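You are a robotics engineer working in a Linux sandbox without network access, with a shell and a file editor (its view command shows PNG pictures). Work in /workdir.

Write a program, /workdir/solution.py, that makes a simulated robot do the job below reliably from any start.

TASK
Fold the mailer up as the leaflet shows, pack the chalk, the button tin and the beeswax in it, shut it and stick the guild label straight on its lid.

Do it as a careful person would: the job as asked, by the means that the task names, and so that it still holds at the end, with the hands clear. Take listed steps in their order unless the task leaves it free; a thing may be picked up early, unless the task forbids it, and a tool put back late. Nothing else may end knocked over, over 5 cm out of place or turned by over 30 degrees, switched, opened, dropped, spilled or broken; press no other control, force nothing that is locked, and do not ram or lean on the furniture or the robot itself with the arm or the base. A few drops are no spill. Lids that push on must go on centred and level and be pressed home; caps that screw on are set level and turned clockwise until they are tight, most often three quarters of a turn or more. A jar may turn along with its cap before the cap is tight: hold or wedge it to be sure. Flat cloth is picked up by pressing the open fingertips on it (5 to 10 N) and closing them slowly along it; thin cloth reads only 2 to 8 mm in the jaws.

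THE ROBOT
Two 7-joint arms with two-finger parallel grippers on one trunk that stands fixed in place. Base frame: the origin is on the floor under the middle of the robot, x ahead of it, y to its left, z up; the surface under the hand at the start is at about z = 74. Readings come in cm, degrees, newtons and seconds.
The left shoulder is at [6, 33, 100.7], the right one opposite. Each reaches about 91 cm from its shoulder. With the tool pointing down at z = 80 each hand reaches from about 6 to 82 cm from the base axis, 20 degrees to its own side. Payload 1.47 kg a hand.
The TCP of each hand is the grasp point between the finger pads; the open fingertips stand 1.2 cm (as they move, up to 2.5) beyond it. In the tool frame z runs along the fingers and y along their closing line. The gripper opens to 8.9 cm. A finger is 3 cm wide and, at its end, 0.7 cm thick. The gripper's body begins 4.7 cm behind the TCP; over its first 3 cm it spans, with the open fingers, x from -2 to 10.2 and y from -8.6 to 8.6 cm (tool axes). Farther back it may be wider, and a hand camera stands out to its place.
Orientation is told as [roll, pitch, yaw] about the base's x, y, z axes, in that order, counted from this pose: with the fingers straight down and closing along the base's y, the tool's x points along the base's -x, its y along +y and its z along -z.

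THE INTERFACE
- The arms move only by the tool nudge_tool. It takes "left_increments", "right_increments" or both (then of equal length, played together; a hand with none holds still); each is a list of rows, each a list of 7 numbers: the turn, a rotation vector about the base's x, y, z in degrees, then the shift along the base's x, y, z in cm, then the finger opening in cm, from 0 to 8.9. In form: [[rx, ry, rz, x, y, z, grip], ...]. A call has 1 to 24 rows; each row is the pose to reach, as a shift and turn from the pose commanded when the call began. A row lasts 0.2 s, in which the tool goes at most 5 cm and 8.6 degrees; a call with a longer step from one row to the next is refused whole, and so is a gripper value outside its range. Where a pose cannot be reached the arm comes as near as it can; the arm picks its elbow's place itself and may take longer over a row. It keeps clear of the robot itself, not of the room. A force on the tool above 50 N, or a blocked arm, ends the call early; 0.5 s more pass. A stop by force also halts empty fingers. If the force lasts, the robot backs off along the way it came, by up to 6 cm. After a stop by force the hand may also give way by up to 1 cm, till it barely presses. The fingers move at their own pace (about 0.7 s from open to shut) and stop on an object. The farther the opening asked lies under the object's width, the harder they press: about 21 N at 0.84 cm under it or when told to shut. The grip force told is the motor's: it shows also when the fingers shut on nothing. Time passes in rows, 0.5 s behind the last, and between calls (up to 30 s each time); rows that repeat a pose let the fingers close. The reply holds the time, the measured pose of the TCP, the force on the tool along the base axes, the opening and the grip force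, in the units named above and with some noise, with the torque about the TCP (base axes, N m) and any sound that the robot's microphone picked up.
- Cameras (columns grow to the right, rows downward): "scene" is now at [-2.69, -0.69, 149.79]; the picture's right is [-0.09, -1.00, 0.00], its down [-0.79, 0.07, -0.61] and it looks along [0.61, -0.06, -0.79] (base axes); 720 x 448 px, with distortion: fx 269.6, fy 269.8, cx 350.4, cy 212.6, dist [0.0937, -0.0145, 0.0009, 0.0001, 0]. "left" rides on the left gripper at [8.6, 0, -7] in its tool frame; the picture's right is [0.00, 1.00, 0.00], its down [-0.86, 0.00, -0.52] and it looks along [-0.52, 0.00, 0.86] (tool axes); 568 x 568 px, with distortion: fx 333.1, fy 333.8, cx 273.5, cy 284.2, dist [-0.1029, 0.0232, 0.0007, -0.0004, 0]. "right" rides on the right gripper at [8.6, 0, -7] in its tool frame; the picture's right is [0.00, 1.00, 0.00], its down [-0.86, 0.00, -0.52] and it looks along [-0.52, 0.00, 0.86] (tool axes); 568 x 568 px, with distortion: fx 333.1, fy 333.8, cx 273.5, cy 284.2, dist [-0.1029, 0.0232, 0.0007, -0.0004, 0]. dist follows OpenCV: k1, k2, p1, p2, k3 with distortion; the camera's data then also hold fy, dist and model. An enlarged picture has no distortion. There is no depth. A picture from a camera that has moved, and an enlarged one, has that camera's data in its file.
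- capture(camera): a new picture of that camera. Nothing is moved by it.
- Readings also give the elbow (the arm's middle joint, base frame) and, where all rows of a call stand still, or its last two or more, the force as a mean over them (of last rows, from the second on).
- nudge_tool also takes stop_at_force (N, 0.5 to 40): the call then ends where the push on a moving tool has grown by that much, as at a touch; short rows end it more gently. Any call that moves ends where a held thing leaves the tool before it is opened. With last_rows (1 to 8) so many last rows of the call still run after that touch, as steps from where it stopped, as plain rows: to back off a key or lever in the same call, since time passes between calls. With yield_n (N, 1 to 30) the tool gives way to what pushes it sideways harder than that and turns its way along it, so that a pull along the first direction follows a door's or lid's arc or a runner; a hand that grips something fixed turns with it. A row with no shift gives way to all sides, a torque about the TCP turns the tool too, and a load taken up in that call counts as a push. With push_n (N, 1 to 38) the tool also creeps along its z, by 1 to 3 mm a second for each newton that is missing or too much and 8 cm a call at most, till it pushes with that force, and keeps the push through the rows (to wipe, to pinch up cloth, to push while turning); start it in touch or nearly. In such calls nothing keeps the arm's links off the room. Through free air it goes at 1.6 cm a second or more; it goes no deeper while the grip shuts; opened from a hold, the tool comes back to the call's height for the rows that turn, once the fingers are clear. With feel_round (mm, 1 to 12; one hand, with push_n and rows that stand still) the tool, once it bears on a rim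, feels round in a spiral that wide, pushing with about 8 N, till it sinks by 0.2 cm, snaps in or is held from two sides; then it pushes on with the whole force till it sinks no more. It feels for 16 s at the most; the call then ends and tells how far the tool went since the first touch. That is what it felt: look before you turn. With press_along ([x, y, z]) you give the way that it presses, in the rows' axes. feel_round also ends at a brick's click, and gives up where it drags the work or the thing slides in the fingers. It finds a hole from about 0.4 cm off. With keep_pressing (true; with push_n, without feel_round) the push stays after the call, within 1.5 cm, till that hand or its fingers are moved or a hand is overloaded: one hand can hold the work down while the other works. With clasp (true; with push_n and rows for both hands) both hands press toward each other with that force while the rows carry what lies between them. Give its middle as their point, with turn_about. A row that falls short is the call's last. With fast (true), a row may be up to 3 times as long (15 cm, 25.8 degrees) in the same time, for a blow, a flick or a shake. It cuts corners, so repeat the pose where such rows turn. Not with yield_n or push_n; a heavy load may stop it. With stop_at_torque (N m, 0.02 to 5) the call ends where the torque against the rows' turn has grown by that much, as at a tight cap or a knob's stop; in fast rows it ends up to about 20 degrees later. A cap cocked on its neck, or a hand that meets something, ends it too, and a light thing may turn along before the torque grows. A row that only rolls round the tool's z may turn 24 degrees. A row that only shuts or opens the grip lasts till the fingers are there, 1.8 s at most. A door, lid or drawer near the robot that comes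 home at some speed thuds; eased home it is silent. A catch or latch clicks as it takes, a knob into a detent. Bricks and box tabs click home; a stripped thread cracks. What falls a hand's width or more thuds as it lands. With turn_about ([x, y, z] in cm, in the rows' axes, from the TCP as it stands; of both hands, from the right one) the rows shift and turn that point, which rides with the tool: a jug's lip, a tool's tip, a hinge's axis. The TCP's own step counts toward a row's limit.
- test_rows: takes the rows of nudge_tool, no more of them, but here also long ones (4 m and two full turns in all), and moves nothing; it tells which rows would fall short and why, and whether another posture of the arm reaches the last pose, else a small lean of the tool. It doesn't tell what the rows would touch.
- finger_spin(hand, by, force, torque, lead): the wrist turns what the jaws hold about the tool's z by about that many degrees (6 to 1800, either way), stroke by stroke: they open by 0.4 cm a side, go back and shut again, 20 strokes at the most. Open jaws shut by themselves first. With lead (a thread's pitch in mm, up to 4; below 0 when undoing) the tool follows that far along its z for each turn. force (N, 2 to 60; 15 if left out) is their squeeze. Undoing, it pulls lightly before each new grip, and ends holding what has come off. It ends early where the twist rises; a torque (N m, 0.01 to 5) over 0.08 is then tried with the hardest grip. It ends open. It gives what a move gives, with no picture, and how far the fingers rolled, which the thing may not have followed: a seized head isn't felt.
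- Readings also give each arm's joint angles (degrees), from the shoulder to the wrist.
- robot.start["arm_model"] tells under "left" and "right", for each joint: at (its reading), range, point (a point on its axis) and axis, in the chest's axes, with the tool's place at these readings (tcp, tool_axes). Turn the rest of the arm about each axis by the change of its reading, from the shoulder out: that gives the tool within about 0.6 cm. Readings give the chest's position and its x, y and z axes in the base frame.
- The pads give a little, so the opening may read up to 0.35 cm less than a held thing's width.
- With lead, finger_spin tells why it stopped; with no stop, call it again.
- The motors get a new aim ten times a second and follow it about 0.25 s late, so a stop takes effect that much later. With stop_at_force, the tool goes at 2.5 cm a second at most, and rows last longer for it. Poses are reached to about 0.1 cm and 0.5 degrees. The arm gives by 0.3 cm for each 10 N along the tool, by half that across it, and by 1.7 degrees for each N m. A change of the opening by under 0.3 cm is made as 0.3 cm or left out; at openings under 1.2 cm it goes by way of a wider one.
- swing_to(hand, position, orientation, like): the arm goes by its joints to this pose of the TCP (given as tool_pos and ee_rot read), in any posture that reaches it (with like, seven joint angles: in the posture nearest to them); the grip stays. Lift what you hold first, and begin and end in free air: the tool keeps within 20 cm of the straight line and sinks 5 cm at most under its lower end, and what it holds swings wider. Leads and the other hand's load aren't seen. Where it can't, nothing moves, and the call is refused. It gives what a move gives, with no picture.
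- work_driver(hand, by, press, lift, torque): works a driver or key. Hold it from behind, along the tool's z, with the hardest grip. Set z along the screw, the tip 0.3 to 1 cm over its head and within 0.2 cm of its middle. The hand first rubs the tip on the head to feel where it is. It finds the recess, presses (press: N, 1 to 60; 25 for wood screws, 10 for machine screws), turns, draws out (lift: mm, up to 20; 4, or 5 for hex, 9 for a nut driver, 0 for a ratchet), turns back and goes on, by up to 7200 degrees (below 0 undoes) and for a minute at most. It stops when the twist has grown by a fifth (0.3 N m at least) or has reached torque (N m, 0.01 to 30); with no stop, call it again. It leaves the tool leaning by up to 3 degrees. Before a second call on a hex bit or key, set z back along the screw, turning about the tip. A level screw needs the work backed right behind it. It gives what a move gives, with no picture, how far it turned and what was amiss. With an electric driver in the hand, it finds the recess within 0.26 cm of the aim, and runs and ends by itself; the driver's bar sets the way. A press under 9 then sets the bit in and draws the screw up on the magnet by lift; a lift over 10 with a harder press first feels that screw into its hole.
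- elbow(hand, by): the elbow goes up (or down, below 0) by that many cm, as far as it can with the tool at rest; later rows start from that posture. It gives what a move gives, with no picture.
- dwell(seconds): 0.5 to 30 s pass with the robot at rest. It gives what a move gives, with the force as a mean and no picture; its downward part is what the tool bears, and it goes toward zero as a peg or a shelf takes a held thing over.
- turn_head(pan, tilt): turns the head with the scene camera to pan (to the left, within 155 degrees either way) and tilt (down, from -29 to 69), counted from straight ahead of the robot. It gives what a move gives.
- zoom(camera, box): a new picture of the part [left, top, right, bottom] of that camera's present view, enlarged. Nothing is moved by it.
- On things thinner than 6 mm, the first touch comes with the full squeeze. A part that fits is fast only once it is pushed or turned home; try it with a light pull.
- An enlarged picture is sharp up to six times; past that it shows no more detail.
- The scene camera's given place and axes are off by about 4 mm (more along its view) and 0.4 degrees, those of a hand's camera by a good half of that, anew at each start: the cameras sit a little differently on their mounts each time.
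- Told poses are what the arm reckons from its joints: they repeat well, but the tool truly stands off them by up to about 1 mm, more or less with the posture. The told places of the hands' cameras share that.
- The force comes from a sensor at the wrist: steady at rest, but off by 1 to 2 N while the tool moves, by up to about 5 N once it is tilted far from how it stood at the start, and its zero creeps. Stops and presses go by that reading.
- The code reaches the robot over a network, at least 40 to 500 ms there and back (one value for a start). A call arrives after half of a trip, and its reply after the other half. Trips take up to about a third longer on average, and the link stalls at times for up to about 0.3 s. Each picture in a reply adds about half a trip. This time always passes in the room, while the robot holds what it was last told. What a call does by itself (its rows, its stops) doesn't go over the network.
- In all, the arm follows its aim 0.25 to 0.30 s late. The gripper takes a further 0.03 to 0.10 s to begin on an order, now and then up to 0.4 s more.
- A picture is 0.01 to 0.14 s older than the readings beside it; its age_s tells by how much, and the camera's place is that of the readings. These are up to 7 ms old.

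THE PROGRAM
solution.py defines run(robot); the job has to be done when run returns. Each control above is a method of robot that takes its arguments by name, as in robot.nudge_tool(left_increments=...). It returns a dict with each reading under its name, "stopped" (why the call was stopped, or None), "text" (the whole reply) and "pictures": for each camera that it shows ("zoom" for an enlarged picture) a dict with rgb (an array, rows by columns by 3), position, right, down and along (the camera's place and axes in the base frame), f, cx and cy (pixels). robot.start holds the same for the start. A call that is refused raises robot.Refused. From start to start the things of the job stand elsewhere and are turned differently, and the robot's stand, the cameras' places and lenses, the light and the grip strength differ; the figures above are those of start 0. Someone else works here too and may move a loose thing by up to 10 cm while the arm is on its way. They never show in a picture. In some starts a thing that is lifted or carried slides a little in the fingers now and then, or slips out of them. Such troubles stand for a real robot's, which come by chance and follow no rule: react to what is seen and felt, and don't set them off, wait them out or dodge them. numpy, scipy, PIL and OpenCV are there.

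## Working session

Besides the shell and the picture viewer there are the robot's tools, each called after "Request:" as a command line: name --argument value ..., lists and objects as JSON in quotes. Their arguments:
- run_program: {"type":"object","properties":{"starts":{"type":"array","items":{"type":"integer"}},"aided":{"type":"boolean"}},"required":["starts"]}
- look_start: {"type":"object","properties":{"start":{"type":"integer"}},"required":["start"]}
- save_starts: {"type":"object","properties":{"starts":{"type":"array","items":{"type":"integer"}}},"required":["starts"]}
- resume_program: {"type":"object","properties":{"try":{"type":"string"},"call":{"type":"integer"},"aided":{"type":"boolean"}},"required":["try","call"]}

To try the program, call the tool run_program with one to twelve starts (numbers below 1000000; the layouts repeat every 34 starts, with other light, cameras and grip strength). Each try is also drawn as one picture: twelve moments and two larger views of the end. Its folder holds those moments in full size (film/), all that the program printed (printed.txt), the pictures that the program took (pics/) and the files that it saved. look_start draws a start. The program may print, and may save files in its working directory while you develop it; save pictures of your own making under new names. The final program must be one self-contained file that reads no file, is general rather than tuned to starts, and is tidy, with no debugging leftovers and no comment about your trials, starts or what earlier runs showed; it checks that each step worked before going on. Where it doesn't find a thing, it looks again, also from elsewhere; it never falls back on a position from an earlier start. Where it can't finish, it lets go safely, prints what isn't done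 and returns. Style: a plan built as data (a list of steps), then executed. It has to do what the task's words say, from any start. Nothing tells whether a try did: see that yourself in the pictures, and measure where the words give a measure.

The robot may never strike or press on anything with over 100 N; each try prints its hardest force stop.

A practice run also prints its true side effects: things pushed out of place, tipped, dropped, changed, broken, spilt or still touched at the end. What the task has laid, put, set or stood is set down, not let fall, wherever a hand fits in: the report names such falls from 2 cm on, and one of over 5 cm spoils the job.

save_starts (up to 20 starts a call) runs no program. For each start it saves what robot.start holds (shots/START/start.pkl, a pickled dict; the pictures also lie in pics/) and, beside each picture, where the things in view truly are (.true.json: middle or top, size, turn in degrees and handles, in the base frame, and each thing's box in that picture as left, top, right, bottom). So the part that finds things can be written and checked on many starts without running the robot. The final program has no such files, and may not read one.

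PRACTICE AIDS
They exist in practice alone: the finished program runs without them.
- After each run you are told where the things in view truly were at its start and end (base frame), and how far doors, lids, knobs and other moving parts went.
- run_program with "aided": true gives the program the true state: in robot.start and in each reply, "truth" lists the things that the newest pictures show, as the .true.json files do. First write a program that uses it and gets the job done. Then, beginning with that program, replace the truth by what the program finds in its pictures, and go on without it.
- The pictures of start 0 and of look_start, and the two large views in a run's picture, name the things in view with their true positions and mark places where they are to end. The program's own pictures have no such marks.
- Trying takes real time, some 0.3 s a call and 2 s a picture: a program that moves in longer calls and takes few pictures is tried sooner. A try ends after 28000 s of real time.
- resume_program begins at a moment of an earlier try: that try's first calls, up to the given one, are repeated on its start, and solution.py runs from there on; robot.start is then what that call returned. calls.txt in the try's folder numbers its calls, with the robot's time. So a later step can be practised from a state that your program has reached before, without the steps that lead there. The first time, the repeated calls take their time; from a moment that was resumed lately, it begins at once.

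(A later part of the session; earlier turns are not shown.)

```bash
cd /workdir && cat src/f_label.py src/g_plan.py; cat dev/mk dev/chain.py dev/lg dev/sub.py; ls dev
```

```text
# ---------------------------------------------------------------- the label

LABEL_GRIP = -0.78      # v of the fingertips on the label: just short of the feeder's lip
LIP_TOUCH = -0.3        # v of the slightly open fingertips when the lower one meets that lip


def at_label(place, side, v, z, opening=0.0, roll=0.0):
    """The jaws, one above the other and pitched by 30 degrees, at the front edge of a label."""
    along, across = vec(0, cs(30)[0], -cs(30)[1]), vec(side, 0, 0)
    rotation = place.axes @ np.column_stack([across, np.cross(along, across), along]) @ rz(roll)
    return tips_at(place(0, v, z), rotation, opening)


def label_goal(job):
    return Place(job.box(1, 0.15), job.box.yaw)


def label_posture(hand, place, side, heights):
    """The cost and the joints of the best posture from which a label is reached at all heights."""
    for cost, joints in hand.linkage.postures(at_label(place, side, -5, heights[0])):
        lower = [hand.linkage.solve(at_label(place, side, v, z), joints) for v in (-5, 0) for z in heights]
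        if all(other is not None and hand.linkage.margins(other).min() > 2 for other in lower):
            return cost + sum(np.maximum(0, 12 - hand.linkage.margins(other)).sum() for other in lower), joints
    return np.inf, None


def face_label(job):
    """Bring the right hand in front of the label. Gives the label's place and the camera's side."""
    hand = job.right
    for _ in range(4):
        job.hands_aside()
        place = job.find('label')
        place = job.find('label', job.rig.close_up(place(0, 0, 7.6), 12))
        options = {side: label_posture(hand, place, side, (15, 7.3)) for side in (1, -1)}
        side = min(options, key=lambda s: options[s][0] + label_posture(hand, label_goal(job), s, (16, 7.2))[0])
        if options[side][1] is None:
            raise Failed('the label is out of reach')
        hand.grip(2.5)
        hand.fly(at_label(place, side, -5, 15), options[side][1])
        seen = find_thing(hand.picture(), 'label', around(place, 5))
        if seen and norm(seen.origin - place.origin) < 1.2 and abs(seen.yaw - place.yaw) < 6:
            return Place((seen.origin + place.origin) / 2, place.yaw), side
    raise Failed('the label does not stay in one place')


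def feel_lip(hand, place, side):
    """The label's place, set right by touching the feeder's lip beneath it."""
    hand.move(at_label(place, side, -5, 7.4, 2.5), at_label(place, side, -1.6, 7.4, 2.5),
              at_label(place, side, LIP_TOUCH - 0.8, 7.75, 1.2), step=2)
    unloaded = hand.force
    for v in np.arange(-0.6, 0.7, 0.15):
        hand.move(at_label(place, side, LIP_TOUCH + v, 7.75, 1.2))
        if place.axes[:, 1] @ (unloaded - hand.force) > 2.5:
            return Place(place(0, place.local(hand.tips())[1] - LIP_TOUCH), place.yaw)
    return place


def take_label(job):
    """Pinch the label's free edge, and rock it until it comes off the feeder."""
    hand = job.right
    place, side = face_label(job)
    place = feel_lip(hand, place, side)

    def gripping(v=0.0, z=0.0, opening=0.0, roll=0.0):
        return at_label(place, side, LABEL_GRIP + v, 7.46 + z, opening, roll)

    hand.move(gripping(-0.1, 0.1, 1.2))
    unloaded = hand.force
    for depth in (0, 0.1, -0.1, 0.2):
        hand.move(gripping(depth, opening=1), *[gripping(depth)] * 4)
        for roll in (8, -8, 14, -14, 17) if hand.width < 0.2 else ():
            hand.move(gripping(depth, roll=roll), turn=2)
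            hand.move(gripping(depth), turn=2)
            hand.move(gripping(depth - 0.3, 0.3), step=0.3)
            if norm(hand.force - unloaded) < 4:
                hand.load = 'label'
                hand.move(gripping(-3, 3), step=1)
                hand.move(gripping(-5, 9))
                job.label_side = side
                return
            hand.move(gripping(depth), step=0.3)
        hand.move(*[gripping(depth, opening=2.5)] * 3)
    raise Failed('the label does not come off its feeder')


def see_label(picture, place, z, pitch=0):
    """Where a picture shows the label near a place, or None; it is at z, and dips by a pitch, at its grip."""
    size = int(picture.scale(place(0, 0, z)) * 0.6) | 1
    paper = cv2.morphologyEx(picture.mask('label').astype(np.uint8), cv2.MORPH_CLOSE, np.ones((size, size))) > 0
    sheet = flat(SHAPES['label'].outline) - (0, LABEL_GRIP, 0)

    def solids(values):
        return [Place(values[:2], values[2]).world(sheet @ rx(values[3]) + (0, LABEL_GRIP, z))]

    score = paper * 1.0 - ((picture.mask('card') | picture.mask('wood')) & ~paper)
    best = picture.fit(score, solids, (*place.origin[:2], place.yaw, pitch), (0.4, 0.4, 3, pitch / 5))
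    shown = paper[picture.silhouette(solids(best)) > 0].mean()
    return Place(best[:2], best[2]) if shown > 0.4 and norm(best[:2] - place.origin[:2]) < 4 else None


def stick_label(job):
    """Lay the label on the lid, and tack its far edge down with the left hand before letting go."""
    left, right = job.left, job.right
    if not right.load:
        take_label(job)
    job.look()
    goal, side = label_goal(job), job.label_side
    right.fly(at_label(goal, side, -5, 16), label_posture(right, goal, side, (16, 7.2))[1])
    right.move(at_label(goal, side, LABEL_GRIP, 9.5))
    ready(job, left=(16, 4, 20, 40, 5, 90, 0))
    left.go((5, 3.5, 15))
    seen = see_label(left.picture(), goal, 9.5, 30)
    seen = seen or see_label(job.rig.close_up(goal(0, 0, 9), 10), goal, 9.5, 30)
    if seen is None:
        right.lose_load()
    skew = goal.yaw - seen.yaw
    aim = Place(goal.origin + rz(skew) @ (goal.origin - seen.origin), goal.yaw + skew)
    right.move(at_label(aim, side, LABEL_GRIP, 9.5))
    right.move(at_label(aim, side, LABEL_GRIP, 7.2), step=0.4)
    right.load = None
    left.go((2, 2.3, 10, 25, 15), (-1, 2.3, 7.6))
    left.go((-1, 2.3, 6.15), step=0.3)
    right.move(*[at_label(aim, side, LABEL_GRIP, 7.5, 0.8)] * 3)
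    right.shift(-4 * right.aim.rotation[:, 2], step=0.4)
    right.shift(job.box.axes @ (0, -2, 4))
    right.shift(job.box.axes @ (18, 0, 6))
    left.go((-1, 2.3, 9), (2, 0, 9, 0, 0))


def rub_label_down(job):
    hand = job.left
    for u, v in itertools.product((1, -1.8, 3.8), (2.15, 0.15, -1.85)):
        hand.go((-u, v, 7.5, 0, 0, 90, 0), (-u, v, 6.5))
        hand.move(*[hand.aim] * 5, push_n=10)
        hand.go((-u, v, 7.5))
    job.hands_aside()
    job.look()
    seen = see_label(job.rig.close_up(job.box(0, 0, 6.4), 10), label_goal(job), 6.4)
    if (seen is None or abs(wrap(seen.yaw - job.box.yaw)) > 5
            or np.any(np.abs(job.box.local(seen.origin)[:2]) > (4, 2))):
        raise Failed('the label is not straight on the lid')


# ---------------------------------------------------------------- the plan

Step = namedtuple('Step', 'what action arguments tries')

PLAN = [
    Step('check the head camera', calibrate, (), 2),
    Step('bring the flat mailer to the front of the table', bring_mailer, (), 4),
    Step('fold the front wall up', fold_front_wall, (), 3),
    Step('start the back crease', start_back_crease, (), 4),
    Step('fold the back wall up', fold_back_wall, (), 1),
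    Step('fold the right ears in', fold_right_ears, (), 2),
    Step('roll the right wall in and lock it', lock_right_wall, (), 4),
    Step('fold the left ears in', fold_left_ears, (), 2),
    Step('roll the left wall in and lock it', lock_left_wall, (), 3),
    *[Step(f'pack the {name}', pack, (name,), 4) for name in ITEMS],
    Step('fold the tuck flap', fold_tuck_flap, (), 2),
    Step('fold the left wing', fold_wing, ('left',), 2),
    Step('fold the right wing', fold_wing, ('right',), 2),
    Step('shut the lid', shut_lid, (), 1),
    Step('take the label', take_label, (), 3),
    Step('stick the label on the lid', stick_label, (), 3),
    Step('press the label down', rub_label_down, (), 2),
]


def let_go(job, hand):
    """Set down what a hand carries, open it, and draw it back, up and out to its own side."""
    try:
        hand.resync()
        if hand.load:
            hand.load = None
            hand.shift((0, 0, TABLE + 0.5 - hand.tips()[2]), step=1, stop_at_force=5)
        if hand.tips()[2] < TABLE + 26:
            hand.grip(min(hand.width + 2, OPEN))
            hand.retreat(-7 * hand.aim.rotation[:, 2])
            hand.retreat((0, 0, 0), 14)
            hand.retreat((0, -hand.side * max(0, 24 + hand.side * hand.tips()[1]), 0), 14)
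    except (Failed, job.rig.robot.Refused) as trouble:
        print(f'The {hand.name} hand could not draw back: {trouble}')


def attempt(job, step):
    """Do a step; after a mishap get clear, find the mailer again and start over. True if it worked."""
    for turn in range(step.tries):
        try:
            if turn and job.creases:
                job.look(limit=70)
            step.action(job, *step.arguments)
            return True
        except (Failed, job.rig.robot.Refused) as trouble:
            print(f'Trouble on trying to {step.what}: {trouble}')
            for hand in (job.left, job.right):
                if hand.load != 'label' or turn == step.tries - 1:
                    let_go(job, hand)
    return False


def run(robot):
    job = Job(robot)
    for index, step in enumerate(PLAN):
        if not attempt(job, step):
            print('Not done:', '; '.join(rest.what for rest in PLAN[index:]))
            return
    print('The mailer is folded, packed, shut and labelled.')
#!/bin/bash
# mk            -> final solution.py ;  mk 'python lines' -> with the dev wrapper
cd /workdir; cat src/*.py > solution.py
if [ $# -gt 0 ]; then cat dev/wrap.py >> solution.py; for a in "$@"; do if [ -f "$a" ]; then cat "$a"; else echo "$a"; fi >> solution.py; done; fi
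python3 -m py_compile solution.py && echo built
def chain(s='right'):
    t=lambda n:TR['mailer '+n]['now']
    o,w,i=t(s+' outer wall'),t(s+' wall top'),t(s+' inner wall'); a,z=9.32,.14
    for L,th in ((6.12,o),(.67,o+w),(6.25,o+w+i)): a+=L*cs(th)[0]; z+=L*cs(th)[1]
    m=TR.get('mailer'); B=J[0].box
    log(f"      chain {o:.1f} {w:.1f} {i:.1f} tab a={a:.2f} z={z:.2f} fw={t('front wall'):.1f} bw={t('back wall'):.1f} box",B.local(m['centre']).round(2),round(m['yaw']-B.yaw,1))
_go=Hand.go
def go(self,*a,**k):
    r=_go(self,*a,**k)
    if sys._getframe(1).f_code.co_name=='seat_tab': chain(self.name)
    return r
Hand.go=go
#!/usr/bin/env python3
"lg run [fromstep [tostep]] [keep-regex]: compact log"
import sys,re,glob
f=glob.glob(f'/workdir/runs/{sys.argv[1]}*/log.txt'); a=int(sys.argv[2]) if len(sys.argv)>2 else 0; b=int(sys.argv[3]) if len(sys.argv)>3 else 99
keep=sys.argv[4] if len(sys.argv)>4 else None
for g in sorted(f):
    if len(f)>1: print('#####',g.split('/')[-2])
    k=-1; last={}
    for l in open(g):
        l=l.rstrip()
        if l.startswith('=='): k=int(l.split()[1])
        def sub(m):
            n,x=m.group(1),int(m.group(2)); o=last.get(n)
            if o is not None and abs(o-x)<2: return ''
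            last[n]=x; return m.group(0)
        if 'chain' not in l: l=re.sub(r' ([a-z]+)=(-?\d+)(?= |$)',sub,l)
        l=l.replace('-0,','0,').replace('-0)','0)').replace(' F(0,0,0)','').replace(' nu ',' ').replace('  ',' ')
        if a<=k<=b and (not keep or l.startswith('==') or re.search(keep,l)): print(l[:230])
def sub(p,*pairs):
    p='/workdir/src/'+p; s=open(p).read()
    for a,b in pairs:
        if isinstance(a,tuple): i=s.index(a[0]); a=s[i:s.index(a[1],i)] if a[1] else s[i:]
        assert a in s,a
        s=s.replace(a,b)
    open(p,'w').write(s)
chain.py
dry
dryall
e1.py
e10.py
e11.py
e12.py
e13.py
e14.py
e15.py
e16.py
e17.py
e18.py
e19.py
e2.py
e20.py
e21.py
e22.py
e23.py
e3.py
e4.py
e5.py
e6.py
e7.py
e8.py
e9.py
geo.py
layouts.py
lg
lib.py
mk
n
pr
sheet
showfit.py
steps.py
sub.py
util.py
v.py
wrap.py
x1.py
x2.py
```

```bash
cd /workdir && dev/lg 079_start129 16 16; echo; dev/lg 079_start133 16 16; cat dev/wrap.py
```

```text
== 16 take the label call 338
339 t665 retreat:4 l(21.97,-7.55,15.99) F(0,0,1) w2.96
340 t666 sw hands_aside:6 l(44.64,-11.52,28.52) w2.96
341 t667 retreat:4 r(21.88,0.34,17.95) F(0,1,0) w5.00
342 t670 sw hands_aside:6 r(43.29,-16.56,28.72) F(0,1,0) w5.00
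 see label: err [0.33 0. ] 1.0
 see label: err [ 0.18 -0.1 ] 0.2
345 t675 face_label:11 r(43.27,-16.53,28.49) F(0,1,0) w2.52
346 t681 sw face_label:12 r(46.32,10.63,14.98) F(0,0,-1) w2.52
 see label: err [0.4 0.1] 0.6
348 t685 feel_lip:2 L[ 0.13 -0.8  7.75] F[-0.1 0.2 -1.4] w1.18 lab[0. 0. 7.8] 0
349 t686 feel_lip:6 L[ 0.11 -0.65 7.76] F[ 0.1 0.2 -1.2] w1.18 lab[0. 0. 7.8] 0
350 t687 feel_lip:6 L[ 0.09 -0.52 7.74] F[ 0.7 0.3 -1.3] w1.18 lab[0. 0. 7.9] 0
351 t688 feel_lip:6 L[ 0.11 -0.32 7.74] F[ 0.7 -0.4 -1.4] w1.18 lab[0. 0. 7.9] 0
352 t689 feel_lip:6 L[ 0.12 -0.19 7.74] F[-0.  0.2 -1.1] w1.18 lab[0. 0. 8.] 0
353 t690 feel_lip:6 L[ 0.1 -0.02 7.76] F[ 0.7 0.3 -1.5] w1.18 lab[0. 0. 8.] 0
354 t691 feel_lip:6 L[0.14 0.03 7.73] F[ 0. -0.2 -1.9] w1.26 lab[0. 0. 8.] 0
355 t692 feel_lip:6 L[0.15 0.19 7.64] F[ 0.4 -1.7 -2.8] w1.29 lab[0. 0. 8.] 0
356 t693 feel_lip:6 L[0.16 0.24 7.63] F[-0. -3.5 -3.5] w1.33 lab[0. 0. 8.] 0
357 t695 take_label:9 L[ 0.12 -0.26 7.58] F[-0.1 0.3 -1. ] w1.18 lab[0. 0. 7.9] 0
358 t697 take_label:12 L[ 0.16 -0.34 7.49] F[ 0.1 -2.5 -0.6] w0.30 lab[0. 0. 8.1] 0
359 t698 take_label:24 L[ 0.12 -0.27 7.52] F[ 0.  0.3 -1.3] w2.48 lab[0. 0. 7.5] 0
360 t701 take_label:12 L[ 0.19 -0.17 7.38] F[-0.6 -1.7 -1.1] w0.48 lab[0. 0. 8.] 0
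361 t702 take_label:24 L[ 0.14 -0.23 7.49] F[-0.2 0.2 -1.4] w2.44 lab[0. 0. 7.5] 0
362 t704 take_label:12 L[ 0.15 -0.3  7.46] F[-0.1 -0.7 -1.2] w0.30 lab[0. 0. 8.1] 0
363 t706 take_label:24 L[ 0.16 -0.36 7.51] F[ 0.  0.3 -1.5] w2.48 lab[0. 0. 7.5] 0
364 t708 take_label:12 L[ 0.21 -0.33 7.45] F[-0.8 -5.5 1. ] w0.30 lab[0. 0. 8.1] 0
365 t710 take_label:24 L[ 0.13 -0.09 7.51] F[ 0.1 0.2 -1.3] w2.48 lab[0. 0. 7.5] 0
 !! TROUBLE the label does not come off its feeder
 !! TROUBLE the label does not come off its feeder
366 t711 let_go:8 r(44.64,14.93,7.56) F(0,0,-1) w4.48
367 t713 retreat:4 r(46.78,9.26,11.04) F(0,0,-1) w4.48
368 t714 retreat:4 r(46.80,9.32,13.97) F(0,0,-1) w4.48
369 t715 retreat:4 r(46.81,9.32,13.95) F(0,0,-1) w4.48
 see mailer: err [-0.1 -0.13] 0.2 [48.  0.07] -86.8 {'lid': 90} misfit 0.0 |
371 t717 retreat:4 r(46.75,9.44,14.07) F(0,0,-1) w4.48
372 t723 sw hands_aside:6 r(43.22,-16.38,28.63) F(0,1,0) w4.48
 see label: err [0.3 0. ] 1.0
 see label: err [ 0.18 -0.1 ] 0.2
375 t727 face_label:11 r(43.19,-16.48,28.49) F(0,1,0) w2.48
376 t734 sw face_label:12 r(46.28,10.70,14.97) F(0,0,-1) w2.48
 see label: err [0.35 0.15] 1.0
378 t737 feel_lip:2 L[ 0.09 -0.83 7.75] F[ 0.9 -0.2 -1.4] w1.18 lab[0. 0. 7.8] 0
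379 t738 feel_lip:6 L[ 0.1 -0.68 7.78] F[ 1. -0. -1.4] w1.18 lab[0. 0. 7.9] 0
380 t739 feel_lip:6 L[ 0.11 -0.53 7.76] F[ 1.4 -0.3 -1.4] w1.18 lab[0. 0. 7.9] 0
381 t740 feel_lip:6 L[ 0.1 -0.32 7.77] F[ 1. -0.3 -1.4] w1.18 lab[0. 0. 7.8] 0
382 t741 feel_lip:6 L[ 0.08 -0.24 7.78] F[-0.  0.2 -1.2] w1.18 lab[0. 0. 7.8] 0
383 t742 feel_lip:6 L[ 0.1 -0.04 7.75] F[ 0.3 -0.9 -1.8] w1.18 lab[0. 0. 8.] 0
384 t743 feel_lip:6 L[0.13 0.01 7.71] F[-0.1 -0.2 -1.7] w1.18 lab[0. 0. 8.] 0
385 t744 feel_lip:6 L[0.15 0.18 7.66] F[ 0.3 -1.6 -2.9] w1.26 lab[0. 0. 8.] 0
386 t745 feel_lip:6 L[0.15 0.23 7.65] F[-0.2 -3.4 -3.7] w1.29 lab[0. 0. 8.] 0
387 t747 take_label:9 L[ 0.11 -0.31 7.53] F[-0.  0.4 -1.3] w1.18 lab[0. 0. 7.9] 0
388 t749 take_label:12 L[ 0.18 -0.32 7.46] F[-0.7 -2.2 0.7] w0.30 lab[0. 0. 8.1] 0
389 t750 take_label:24 L[ 0.18 -0.34 7.45] F[-0.  0.4 -1.5] w2.48 lab[0. 0. 7.6] 0
390 t753 take_label:12 L[ 0.1 -0.18 7.39] F[-1.2 -1.9 -0.7] w0.48 lab[0. 0. 8.] 0
391 t754 take_label:24 L[ 0.12 -0.23 7.43] F[ 0.1 0.2 -1.5] w2.44 lab[0. 0. 7.6] 0
392 t756 take_label:12 L[ 0.12 -0.2  7.39] F[-0.7 2.8 -1.3] w0.44 lab[0. 0. 8.] 0
393 t758 take_label:24 L[ 0.12 -0.41 7.42] F[-0.  0.2 -1.1] w2.52 lab[0. 0. 7.5] 0
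394 t760 take_label:12 L[ 0.2 -0.33 7.47] F[-2.3 -5.5 2.3] w0.30 lab[0. 0. 8.] 0
395 t762 take_label:24 L[ 0.09 -0.12 7.47] F[-0.  0.2 -1.1] w2.48 lab[0. 0. 7.6] 0
 !! TROUBLE the label does not come off its feeder
 !! TROUBLE the label does not come off its feeder
396 t763 let_go:8 r(44.54,15.00,7.51) F(0,0,-1) w4.48
397 t765 retreat:4 r(46.68,9.38,10.98) F(0,0,-1) w4.48
398 t767 retreat:4 r(46.69,9.36,14.00) F(0,0,-2) w4.48
399 t768 retreat:4 r(46.69,9.36,13.99) F(0,0,-1) w4.48
 see mailer: err [-0.1 -0.08] 0.4 [48.  0.12] -86.6 {'lid': 90} misfit 0.0 |
401 t769 retreat:4 r(46.77,9.21,14.00) F(0,0,-1) w4.48
402 t776 sw hands_aside:6 r(43.19,-16.58,28.66) F(0,1,0) w4.48
 see label: err [0.28 0. ] 0.2
 see label: err [ 0.18 -0.1 ] -0.1
405 t779 face_label:11 r(43.19,-16.57,28.50) F(0,1,0) w2.48
406 t786 sw face_label:12 r(46.30,10.61,14.93) F(0,0,-1) w2.48
 see label: err [0.4 0.15] 1.0
408 t790 feel_lip:2 L[ 0.1 -0.71 7.78] F[ 1.4 0.8 -1.3] w1.18 lab[0. 0. 7.9] 0
409 t791 feel_lip:6 L[ 0.1 -0.63 7.72] F[ 1.3 -0.3 -1.4] w1.18 lab[0. 0. 7.9] 0
410 t792 feel_lip:6 L[ 0.1 -0.44 7.74] F[ 1.3 -0.6 -1.3] w1.18 lab[0. 0. 7.9] 0
411 t793 feel_lip:6 L[ 0.11 -0.33 7.73] F[ 1.5 -0.9 -1.3] w1.18 lab[0. 0. 7.9] 0
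412 t794 feel_lip:6 L[ 0.09 -0.09 7.75] F[ 1.3 -0.8 -1.3] w1.18 lab[0. 0. 7.9] 0
413 t795 feel_lip:6 L[ 0.08 -0.03 7.74] F[ 0. -0.2 -1.6] w1.18 lab[0. 0. 8.] 0
414 t796 feel_lip:6 L[0.12 0.09 7.69] F[ 0.5 -1.3 -2.2] w1.26 lab[0. 0. 8.] 0
415 t797 feel_lip:6 L[0.12 0.18 7.67] F[ 0.1 -3.3 -3.1] w1.29 lab[0. 0. 8.] 0
416 t798 take_label:9 L[ 0.11 -0.36 7.56] F[ 0.2 0.2 -1.5] w1.18 lab[0. 0. 7.9] 0
417 t800 take_label:12 L[ 0.11 -0.32 7.49] F[-1.5 -1.5 -0.7] w0.30 lab[0. 0. 8.1] 0
418 t802 take_label:24 L[ 0.13 -0.4  7.49] F[ 0.1 0.3 -1. ] w2.48 lab[0. 0. 7.5] 0
419 t805 take_label:12 L[ 0.14 -0.33 7.48] F[-0.9 -2.5 0.5] w0.30 lab[0. 0. 8.1] 0
420 t806 take_label:24 L[ 0.03 -0.13 7.38] F[ 0.4 -0.2 -1.4] w2.48 lab[0. 0. 7.6] 0
421 t808 take_label:12 L[ 0.06 -0.16 7.4 ] F[-0.9 1.4 -0.6] w0.48 lab[0. 0.1 8. ] 0
422 t809 take_label:24 L[ 0.13 -0.49 7.42] F[ 0.3 0.1 -1.3] w2.44 lab[0. 0. 7.5] 0
423 t811 take_label:12 L[ 0.15 -0.53 7.52] F[-3.5 -8.9 3.5] w0.15 lab[0. 0. 8.] 0
424 t813 take_label:14 L[ 0.16 -0.61 7.56] F[ -3.6 -10.1  4.3] w0.48 lab[0. 0. 8.1] 0
425 t815 take_label:15 L[ 0.16 -0.58 7.56] F[-3.4 -8.4 2.7] w0.15 lab[0. 0. 8.] 0
426 t816 take_label:16 L[ 0.14 -0.58 7.56] F[-1.2 -3.5 -1.7] w0.15 lab[0. 0. 8.1] 0
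427 t817 take_label:23 L[ 0.13 -0.6  7.56] F[-4.1 -8.9 3.1] w0.11 lab[0. 0. 8.1] 0
428 t819 take_label:14 L[ 0.13 -0.61 7.57] F[-3.2 -8.7 3.8] w0.44 lab[0. 0. 8.1] 0
429 t820 take_label:15 L[ 0.23 -0.25 7.9 ] F[-0.5 -4.9 6.3] w0.07 lab[0.2 0.4 8.3] -1
430 t822 take_label:16 L[ 0.14 -0.4  7.82] F[1.6 0.1 0.5] w0.07 lab[-0.  0.2 8.2] -1
431 t824 take_label:19 L[ 0.12 -3.25 10.43] F[-0.1 0. -1.3] w0.04 lab[ 0. -2.6 10. ] -1
432 t825 take_label:20 L[ 0.11 -5.25 16.5 ] F[ 0.1 0.2 -1.7] w0.04 lab[-0. -4.7 16. ] -1

== 16 take the label call 335
336 t670 retreat:4 l(22.07,-7.82,15.98) F(1,0,0) w2.97
337 t672 sw hands_aside:6 l(37.62,-10.18,28.50) w2.97
338 t673 retreat:4 r(21.87,0.43,18.02) w4.95
339 t676 sw hands_aside:6 r(50.35,-13.47,28.72) F(0,0,1) w4.95
 see label: err [0.3 0. ] -0.5
 see label: err [ 0.18 -0.08] -0.1
342 t680 face_label:11 r(50.32,-13.43,28.49) w2.49
343 t687 sw face_label:12 r(44.06,6.08,14.98) F(1,-1,0) w2.49
 see label: err [0.  0.05] -0.2
345 t691 feel_lip:2 L[ 0.12 -0.96 7.83] F[ 2.2 -1.9 0. ] w1.17 lab[0. 0. 7.9] 0
346 t692 feel_lip:6 L[ 0.12 -0.86 7.79] F[ 2.2 -2.4 -0.2] w1.20 lab[0. 0. 7.9] 0
347 t693 feel_lip:6 L[ 0.12 -0.73 7.8 ] F[ 2.5 -2.8 0. ] w1.20 lab[0. 0. 7.9] 0
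348 t694 feel_lip:6 L[ 0.1 -0.6  7.83] F[ 2.6 -3.  0.3] w1.20 lab[0. 0. 8.] 0
349 t695 feel_lip:6 L[ 0.11 -0.5  7.76] F[ 2.4 -4.  0.9] w1.17 lab[0.1 0.1 7.6] 0
350 t697 feel_lip:6 L[ 0.11 -0.24 7.78] F[-0.4 -1.3 -0.1] w1.17 lab[0.1 0.1 7.6] 0
351 t699 feel_lip:6 L[ 0.12 -0.17 7.74] F[ 2. -3.2 -0.4] w1.20 lab[0. 0. 8.] 0
352 t700 feel_lip:6 L[ 0.11 -0.15 7.74] F[-0.2 -6.6 1.2] w1.20 lab[0. 0. 8.] 0
353 t701 take_label:9 L[ 0.09 -0.5  7.75] F[2.4 0.9 1.2] w1.17 lab[0.1 0.1 7.5] 0
354 t703 take_label:12 L[ 0.08 -0.75 7.42] F[ 0.8 -1.3 2.9] w0.09 lab[0. 0. 8.] -1
355 t705 take_label:14 L[ 0.11 -0.83 7.48] F[ 0.8 -3.9 3.7] w0.39 lab[0. 0. 8.] -1
356 t707 take_label:15 L[ 0.11 -0.82 7.46] F[ 2. -1.6 4.2] w0.03 lab[0. 0. 8.] -1
357 t708 take_label:16 L[ 0.11 -0.84 7.47] F[ 5.1 6.2 -3.7] w0.03 lab[-0.1 0.1 8. ] -1
358 t709 take_label:23 L[ 0.1 -0.84 7.46] F[ 0.4 -3.2 5. ] w0.03 lab[-0.1 0.1 8. ] -1
359 t711 take_label:14 L[ 0.11 -0.86 7.48] F[ 0.3 -2.5 5.6] w0.36 lab[-0.1 0.1 8.2] -1
360 t712 take_label:15 L[ 0.08 -0.85 7.43] F[ 0.9 -2.7 3.7] w0.03 lab[-0.1 0.1 7.9] 0
361 t714 take_label:16 L[ 0.01 -1.13 7.51] F[-0.3 -1.4 -0.6] w0.03 lab[-0.2 -0.2 8.1] 0
 MOVED label feeder [61.4, -31.0, 77.7] -55.0 > [58.5, -32.7, 78.9] -55.0
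362 t715 take_label:19 L[-0.37 -3.65 9.93] F[ -0.5  3.3 -14.1] w0.03 lab[-0.5 -2.7 10.1] -1
 MOVED label feeder [58.5, -32.7, 78.9] -55.0 > [54.0, -35.9, 82.7] -55.0
363 t717 take_label:20 L[-0.34 -5.46 16.03] F[ -0.8  3.9 -19. ] w0.03 lab[-0.3 -4.8 15.3] -1


# ======== dev wrapper
import pickle, os, re, sys, time, traceback
TR={}; FRESH={}; NCALL=[0]; LOG=open('log.txt','a',buffering=1); J=[None]; NP=[0]
def log(*a): print(*a,file=LOG)
def ang(): return ' '.join(f"{''.join(w[0] for w in k.split()[1:]) if len(k.split())>2 else k.split()[1]}={t['now']:.0f}" for k,t in sorted(FRESH.items()) if abs(t.get('now',0))>=1.5)
def variant(n):
    m=re.search(r'start(\d+)',os.getcwd()); return (int(m.group(1))//34)%n if m else 0
_call=Rig.call
def call(self,control,**k):
    f=sys._getframe(1); st=[]
    while f:
        if f.f_code.co_name not in ('call','play','move','go','<lambda>','swing','shift','attempt','run','<module>','grip','_look','look','<dictcomp>','<listcomp>','fly','travel','press','dwell','ready','pinch') and f.f_code.co_filename==call.__code__.co_filename: st.append(f'{f.f_code.co_name}:{f.f_lineno-f.f_code.co_firstlineno}')
        f=f.f_back
    try: r=_call(self,control,**k)
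    except self.robot.Refused as e: log('  REFUSED',control,*st[:2],str(e)[:150]); raise
    NCALL[0]+=1
    for t in r.get('truth',[]):
        o=TR.get(t['name'])
        if o and t['name'] in ('mailer','label feeder',*ITEMS) and norm(vec(*o['centre'])-t['centre'])>1.5: log('  MOVED',t['name'],o['centre'],o['yaw'],'>',t['centre'],t['yaw'])
    if 'truth' in r: FRESH.clear(); FRESH.update({t['name']:t for t in r['truth']}); TR.update(FRESH)
    if control in('nudge_tool','swing_to','dwell'):
        hs=[h for h in (self.left,self.right) if h.name+'_increments' in k or k.get('hand')==h.name or control=='dwell']; B=self.box or Place((0,0),0); s=''
        for h in hs:
            p=B.local(h.tips()); F=h.force@B.axes; s+=f" {h.name[0]}({h.side*p[0]:.2f},{p[1]:.2f},{p[2]:.2f}) F({h.side*F[0]:.0f},{F[1]:.0f},{F[2]:.0f}) w{h.width:.2f}"
            t=TR.get('guild label')
            if st and st[0].startswith(('feel_lip','take_label')) and t:
                if 'lab' not in TR: TR['lab']=dict(t)
                L=Place(TR['lab']['centre'],TR['lab']['yaw']); s=f" L{L.local(h.tips()).round(2)} F{(h.force@L.axes).round(1)} w{h.width:.2f} lab{L.local(t['centre']).round(1)} {t['yaw']-L.yaw:.0f}"
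            m=h.linkage.margins(h.joints)
            if m.min()<8: s+=f' J{m.argmin()+1}!{m.min():.0f}'
        ex=[l[:140] for l in r['text'].split('\n') if l and not l.startswith(('clock','left_','right_','chest','head pan','left joints allow','right joints allow')) and 'stops so far' not in l]
        log(f"{NCALL[0]} t{r['clock']:.0f}",control[:2],st[0] if st else '',s,ang(),*(['>>']+ex if ex else []))
    return r
Rig.call=call
_init=Picture.__init__
def init(self,data,e=0):
    _init(self,data,e); NP[0]+=1; self.n=NP[0]; f=sys._getframe(2).f_code.co_name
    if SAVE: pickle.dump(dict(rgb=cv2.imencode('.png',self.rgb)[1],eye=self.eye,axes=self.axes,focus=self.focus,centre=self.centre,distortion=self.distortion,extra=dict(truth=dict(TR),creases=dict(J[0].creases),box=J[0].box and (J[0].box.origin,J[0].box.yaw))),open(f'p{NCALL[0]:03d}_{f}.pkl','wb'))
Picture.__init__=init
def terr(n,p,per=360):
    t=TR.get({'label':'guild label'}.get(n,n))
    if p is None or not t: return f'{n}: {p and p.origin[:2].round(1)}'
    return f"{n}: err {(p.origin[:2]-t['centre'][:2]).round(2)} {wrap(p.yaw-t['yaw'],per):.1f}"
_ft=find_thing
def find_thing(pic,name,within=1):
    p=_ft(pic,name,within); log('  see',terr(name,p,{'chalk':180,'beeswax':60,'button tin':1e-6}.get(name,360))); return p
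_fm=fit_mailer
def fit_mailer(pic,place,angles,free=(),stride=1):
    r=_fm(pic,place,angles,free,stride); log('  see',terr('mailer',r[0]),r[0].origin[:2].round(2),round(r[0].yaw,1),{k:round(v) for k,v in r[1].items()},'misfit',round(r[2],1),'|',ang()); return r
_fe=finger_error
def finger_error(*a):
    e=_fe(*a); log('  fingers',e.round(2)); return e
_sl=see_label
def see_label(*a):
    p=_sl(*a)
    if p is None: log('  see held None'); return p
    log('  see held',terr('label',p),TR.get('guild label',{}).get('foot_top_z'),'box yaw',round(J[0].box.yaw,1),'label',round(p.yaw,1),J[0].box.local(p.origin).round(2)); return p
_lg=let_go
def let_go(job,hand):
    log('  !! TROUBLE',str(sys.exc_info()[1])[:100]); _lg(job,hand)
SAVE=True; RESUME=None; STOP=None
def run(robot):
    first=0
    if RESUME:
        job,first,NCALL[0]=load(RESUME); job.rig.robot=robot
    else: job=Job(robot)
    J[0]=job
    for index,step in list(enumerate(PLAN))[first:STOP]:
        dump(job,index); log('==',index,step.what,'call',NCALL[0])
        if not attempt(job,step): print('FAILED at',index,step.what,'call',NCALL[0]); break
    else: dump(job,index+1); print('done; call',NCALL[0])
    after(job)
def after(job): pass
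class P(pickle.Pickler):
    def persistent_id(s,o):
        if isinstance(o,type) and globals().get(o.__name__) is o and o.__name__!='Rotation': return o.__name__
        if o is J[0].rig.robot: return 'robot'
class U(pickle.Unpickler):
    def persistent_load(s,i): return globals().get(i)
def dump(job,index):
    job.rig.reply={k:v for k,v in job.rig.reply.items() if k!='pictures'}
    P(open(f'state{index}.pkl','wb')).dump((job,index,NCALL[0]))
def load(f): return U(open(f,'rb')).load()
```

```bash
cd /workdir; cat dev/dry
```

```text
#!/usr/bin/env python3
"dry layouts first last : kinematic dry run with vision replaced by the truth"
import sys,pickle,os,time; sys.path.insert(0,'/workdir/dev')
import v, geo, numpy as np
from layouts import layout
S=v.src(''); globals().update(S)
EDGE=[38,43,38,38,38,43,38,38,38,43,38,38,43,38,38,38,38,38,43,38,38,38,38,43,43,38,38,43,38,38,38,38,38,38]
VERB=os.environ.get('V')
class Fake:
    class Refused(Exception): pass
    def __init__(s,i):
        st=s.st=pickle.load(open(f'/workdir/shots/{i}/start.pkl','rb')); s.k={h:geo.Kin(st['arm_model'][h],vec(0,0,100.71)) for h in geo.H}; s.q={h:np.radians(st[h+'_joint angles']) for h in geo.H}
        s.p={h:[vec(*st[h+'_tool_pos']),geo.rpy(st[h+'_ee_rot']),8.87] for h in geo.H}; s.t=0; s.n=0; s.start=s.reply(); s.start['arm_model']=st['arm_model']; s.low={h:[] for h in geo.H}; s.notes=[]
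    def reply(s):
        r=dict(clock=s.t,stopped=None,text=''); r['chest position']=[0,0,100.71]
        for h in geo.H: r.update({h+'_tool_pos':list(s.p[h][0]),h+'_ee_rot':list(geo.to_rpy(s.p[h][1])),h+'_width':s.p[h][2]+.8*(s.p[h][2]>2.9 or s.p[h][2]==0),h+'_ft_force':[0,0,0],h+'_grasp_force':20,h+'_joint angles':list(np.degrees(s.q[h]))})
        return r
    def where(s):
        f=sys._getframe(2); st=[]
        while f:
            if '/src/' in f.f_code.co_filename and 'b_arm' not in f.f_code.co_filename: st.append(f'{f.f_code.co_name}:{f.f_lineno}')
            f=f.f_back
        return st[0] if st else ''
    def check(s,w,hs):
        bs={h:geo.world(*s.p[h]) for h in geo.H}; cl={h:geo.cloud(bs[h]) for h in geo.H}
        def low(k,x): w[k]=min(w.get(k,x),x)
        if norm(s.p['left'][0]-s.p['right'][0])<45: low('hh',min(geo.dist(bs['left'],*cl['right']),geo.dist(bs['right'],*cl['left'])))
        for h in hs:
            X,N=cl[h]; m=~np.isin(N,('pad','back'))&(X[:,0]>s.edge); 
            if m.any(): i=X[m,2].argmin(); low(h[0]+'table',(round(float(X[m][i,2]-74),1)+.6,str(N[m][i])))
            if s.tag!='take': d=np.abs(s.feeder.local(X)-(0,0,3.8))-(6,5.9,3.8); d=np.linalg.norm(np.maximum(d,0),axis=1); low(h[0]+'feeder',(round(float(d.min()),1),str(N[d.argmin()])))
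            if s.card and X[:,2].min()<100: P=np.vstack([np.einsum('ab,bc->ac',W[len(c)],c) for c in folded(s.job.creases)]); low(h[0]+'card',geo.dist(bs[h],s.job.box.world(P),None,()))
            if s.tag=='fold' and s.job.box: s.low[h].append(s.job.box.local(X[X[:,2]<82.5])); s.by.setdefault(h[0]+s.where2(),[]).append(s.low[h][-1])
    card=False; by={}; tag=""
    def where2(s): return s.where()
    def say(s,w):
        w={a:b for a,b in w.items() if a.upper()[1:]==a[1:] or b[0]<(2 if a=='hh' else 1)}
        if w: s.notes.append(f'   {s.where()} '+' '.join(f'{a}{b}' for a,b in w.items()))
    def nudge_tool(s,**k):
        hs=[h for h in geo.H if h+'_increments' in k]; p0={h:list(s.p[h]) for h in hs}; w={}; n=len(k[hs[0]+'_increments']); assert n<=24
        for i in range(n):
            for h in hs:
                r=k[h+'_increments'][i]; p=p0[h][0]+r[3:6]; R=Rotation.from_rotvec(r[:3],degrees=True).as_matrix()@p0[h][1]
                assert norm(p-s.p[h][0])<=5.001 and norm(rotvec(R@s.p[h][1].T))<8.6
                s.p[h]=[p,R,r[6]]; q,e=s.k[h].track(p,R,s.q[h]); mg=np.degrees(np.minimum(q-s.k[h].lim[:,0],s.k[h].lim[:,1]-q)); j=np.degrees(np.abs(q-s.q[h]).max()); s.q[h]=q
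                if e>6e-3: w[h[0]+'REACH']=(round(float(e*30),1),)
                if mg.min()<4: w[h[0]+'JOINT']=(int(mg.argmin()+1),round(mg.min()))
                if j>40: w[h[0]+'JUMP']=(round(j),)
            if i%3==0 or i==n-1: s.check(w,hs)
        s.t+=n*.2+.7; s.n+=1; s.say(w); return s.reply()
    def swing_to(s,hand,position,orientation,like):
        q0=s.q[hand]; w={}; s.card=s.job.box is not None and bool(s.job.creases)
        for t in np.linspace(0,1,8)[1:]: s.p[hand][:2]=s.k[hand].fk(q0+(np.radians(like)-q0)*t)[:2]; s.check(w,[hand])
        s.card=False; s.p[hand][:2]=[vec(*position),geo.rpy(orientation)]; s.q[hand]=np.radians(like); s.t+=3; s.n+=1; s.say({'SW'+a if 0 else a:b for a,b in w.items()}); return s.reply()
    def dwell(s,seconds): s.t+=seconds+.5; s.n+=1; return s.reply()
rs=np.random.RandomState(0); W={n:np.vstack([np.eye(n),rs.dirichlet(np.ones(n)*.3,80)]) for n in range(6,30)}
def one(i,first,last):
    T=layout(i); f=Fake(i); job=f.job=Job(f); f.edge=job.edge=EDGE[i]; t=T['guild label']; lab=Place(t['centre'],t['yaw']); f.feeder=Place(lab(0,5.3),lab.yaw)
    job.rig.box=Place(T['mailer']['centre'],T['mailer']['yaw']); job.loose={n:Place(T[n]['centre'],T[n]['yaw']) for n in ITEMS}
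    for n,(x,y,w) in eval(os.environ.get('PUT','{}')).items(): job.loose[n]=Place((x,y),w)
    if 'leaflet' in T: t=T['leaflet']; lf=Place(t['centre'],t['yaw']); leaf=lf.world(prism([(-20,-11.5),(20,-11.5),(20,20),(-20,20)],0,0))
    else: a,b={1:((89,8),(94,-35)),6:((82.5,10.5),(76,-30)),7:((84,16),(87,-25)),11:((89,3),(85,-38)),20:((83,23),(88,-19)),31:((87,17),(85,-27))}.get(i,((f.edge+46,12),(f.edge+46,-28))); leaf=prism([a,b,(100,b[1]),(100,a[1])],0,0)
    job.room=distances(covered([f.feeder.world(prism(oblong(12,11.8),0,0)),leaf]))
    job.survey=job.hands_aside
    def look(changes=(),limit=0): job.creases.update(changes)
    job.fit=lambda p,c,s=1:(p,c,0); job.look=look; job.find=lambda n,first=None: lab if n=='label' else job.loose[n]; job.rig.close_up=lambda *a: None; Hand.picture=lambda s:None
    S['find_thing']=lambda p,n,w=1: job.find(n); S['finger_error']=lambda *a:np.zeros(3); S['see_label']=lambda job,p,*a:p
    S['lies_inside']=lambda job,n,seen=set(): (n in seen) or seen.add(n)
    class PP: axes=0
    Hand.picture=lambda s:PP
    sl=S.setdefault('_sl',S['slide_mailer']); pa=S.setdefault('_pa',S['put_aside'])
    def slide(job,d,places): f.notes.append(f'  slide {d} '+' > '.join(f'{p.origin[0]:.0f},{p.origin[1]:.0f},{wrap(p.yaw):.0f}' for p in (places[0],places[len(places)//2],places[-1]))+f' edge{min(corner_fingers(p,d)[:,0].min() for p in places)-job.edge:.1f} room{min(look_up(job.room,p.world(np.vstack(folded({})))).min() for p in places):.1f}'); return sl(job,d,places)
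    def aside(job,n,need): a=job.loose[n].origin; pa(job,n,need); f.notes.append(f'  park {n} {a[:2].round()} > {job.loose[n].origin[:2].round()}')
    ca=S.setdefault('_ca',S['carry'])
    def carry(hand,g,*st):
        j0=hand.joints.round(); ca(hand,g,*st)
        if os.environ.get('C'): f.notes.append(f'  carry {g} from {job.box.local(st[0][0].origin)[:2].round()} out {wrap(st[0][0].yaw+90-heading(st[0][0].origin-hand.linkage.shoulder)):.0f} {j0} {hand.joints.round()}')
    S['carry']=carry; S['slide_mailer']=slide; S['put_aside']=aside
    if os.environ.get("PARK"): PLAN[1].action(job); ready(job,left=(24,-4,18,0,-33,0,3.5),right=(24,-4,18,0,-33,0,3.5)); f.notes.clear(); job.creases={"lid":0,**{n:90 for n in PANELS if n not in ("base","lid","tuck") and "wing" not in n}}
    elif first>1: job.bench=job.rig.box=choose_bench(job); f.tag='take'; job.hands_aside()
    for k,step in list(enumerate(PLAN))[first:last]:
        f.tag='take' if step.what=='take the label' else 'fold' if 2<=k<=8 or 12<=k<=15 else ''
        if step.what=='take the label':
            rd=Hand.reading; cnt=[0]
            def reading(s,key):
                x=rd(s,key); fn=sys._getframe(2)
                if key=='ft_force' and fn.f_code.co_name=='take_label': cnt[0]+=1; return x-lab.axes[:,1]*5*(cnt[0]==6)
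                return x*0 if key=='width' else x
            Hand.reading=reading
        try: step.action(job,*step.arguments)
        except Failed as e: f.notes.append(f'   FAILED {step.what}: {e}'); break
        finally:
            if step.what=='take the label': Hand.reading=rd
    print(i,'bench',job.bench and job.bench.origin[:2],'t',round(f.t),'calls',f.n); last=None
    for n in f.notes:
        if n!=last: print(n)
        last=n
    return f
if __name__=='__main__':
    L=eval(sys.argv[1]); 
    for i in ([L] if isinstance(L,int) else L): f=one(i,int(sys.argv[2]),int(sys.argv[3]))
    pickle.dump({k:np.vstack(x) for k,x in f.by.items()},open('/tmp/sweep.pkl','wb'))
    if VERB:
        for h in geo.H:
            X=np.vstack(f.low[h])
            for z in (2.3,8.2): Y=X[X[:,2]<z]; print(h,z,[(v0,round(float(np.abs(Y[(Y[:,1]>=v0)&(Y[:,1]<v0+4),0]).max()))) for v0 in range(-24,32,4) if ((Y[:,1]>=v0)&(Y[:,1]<v0+4)).any()])
```

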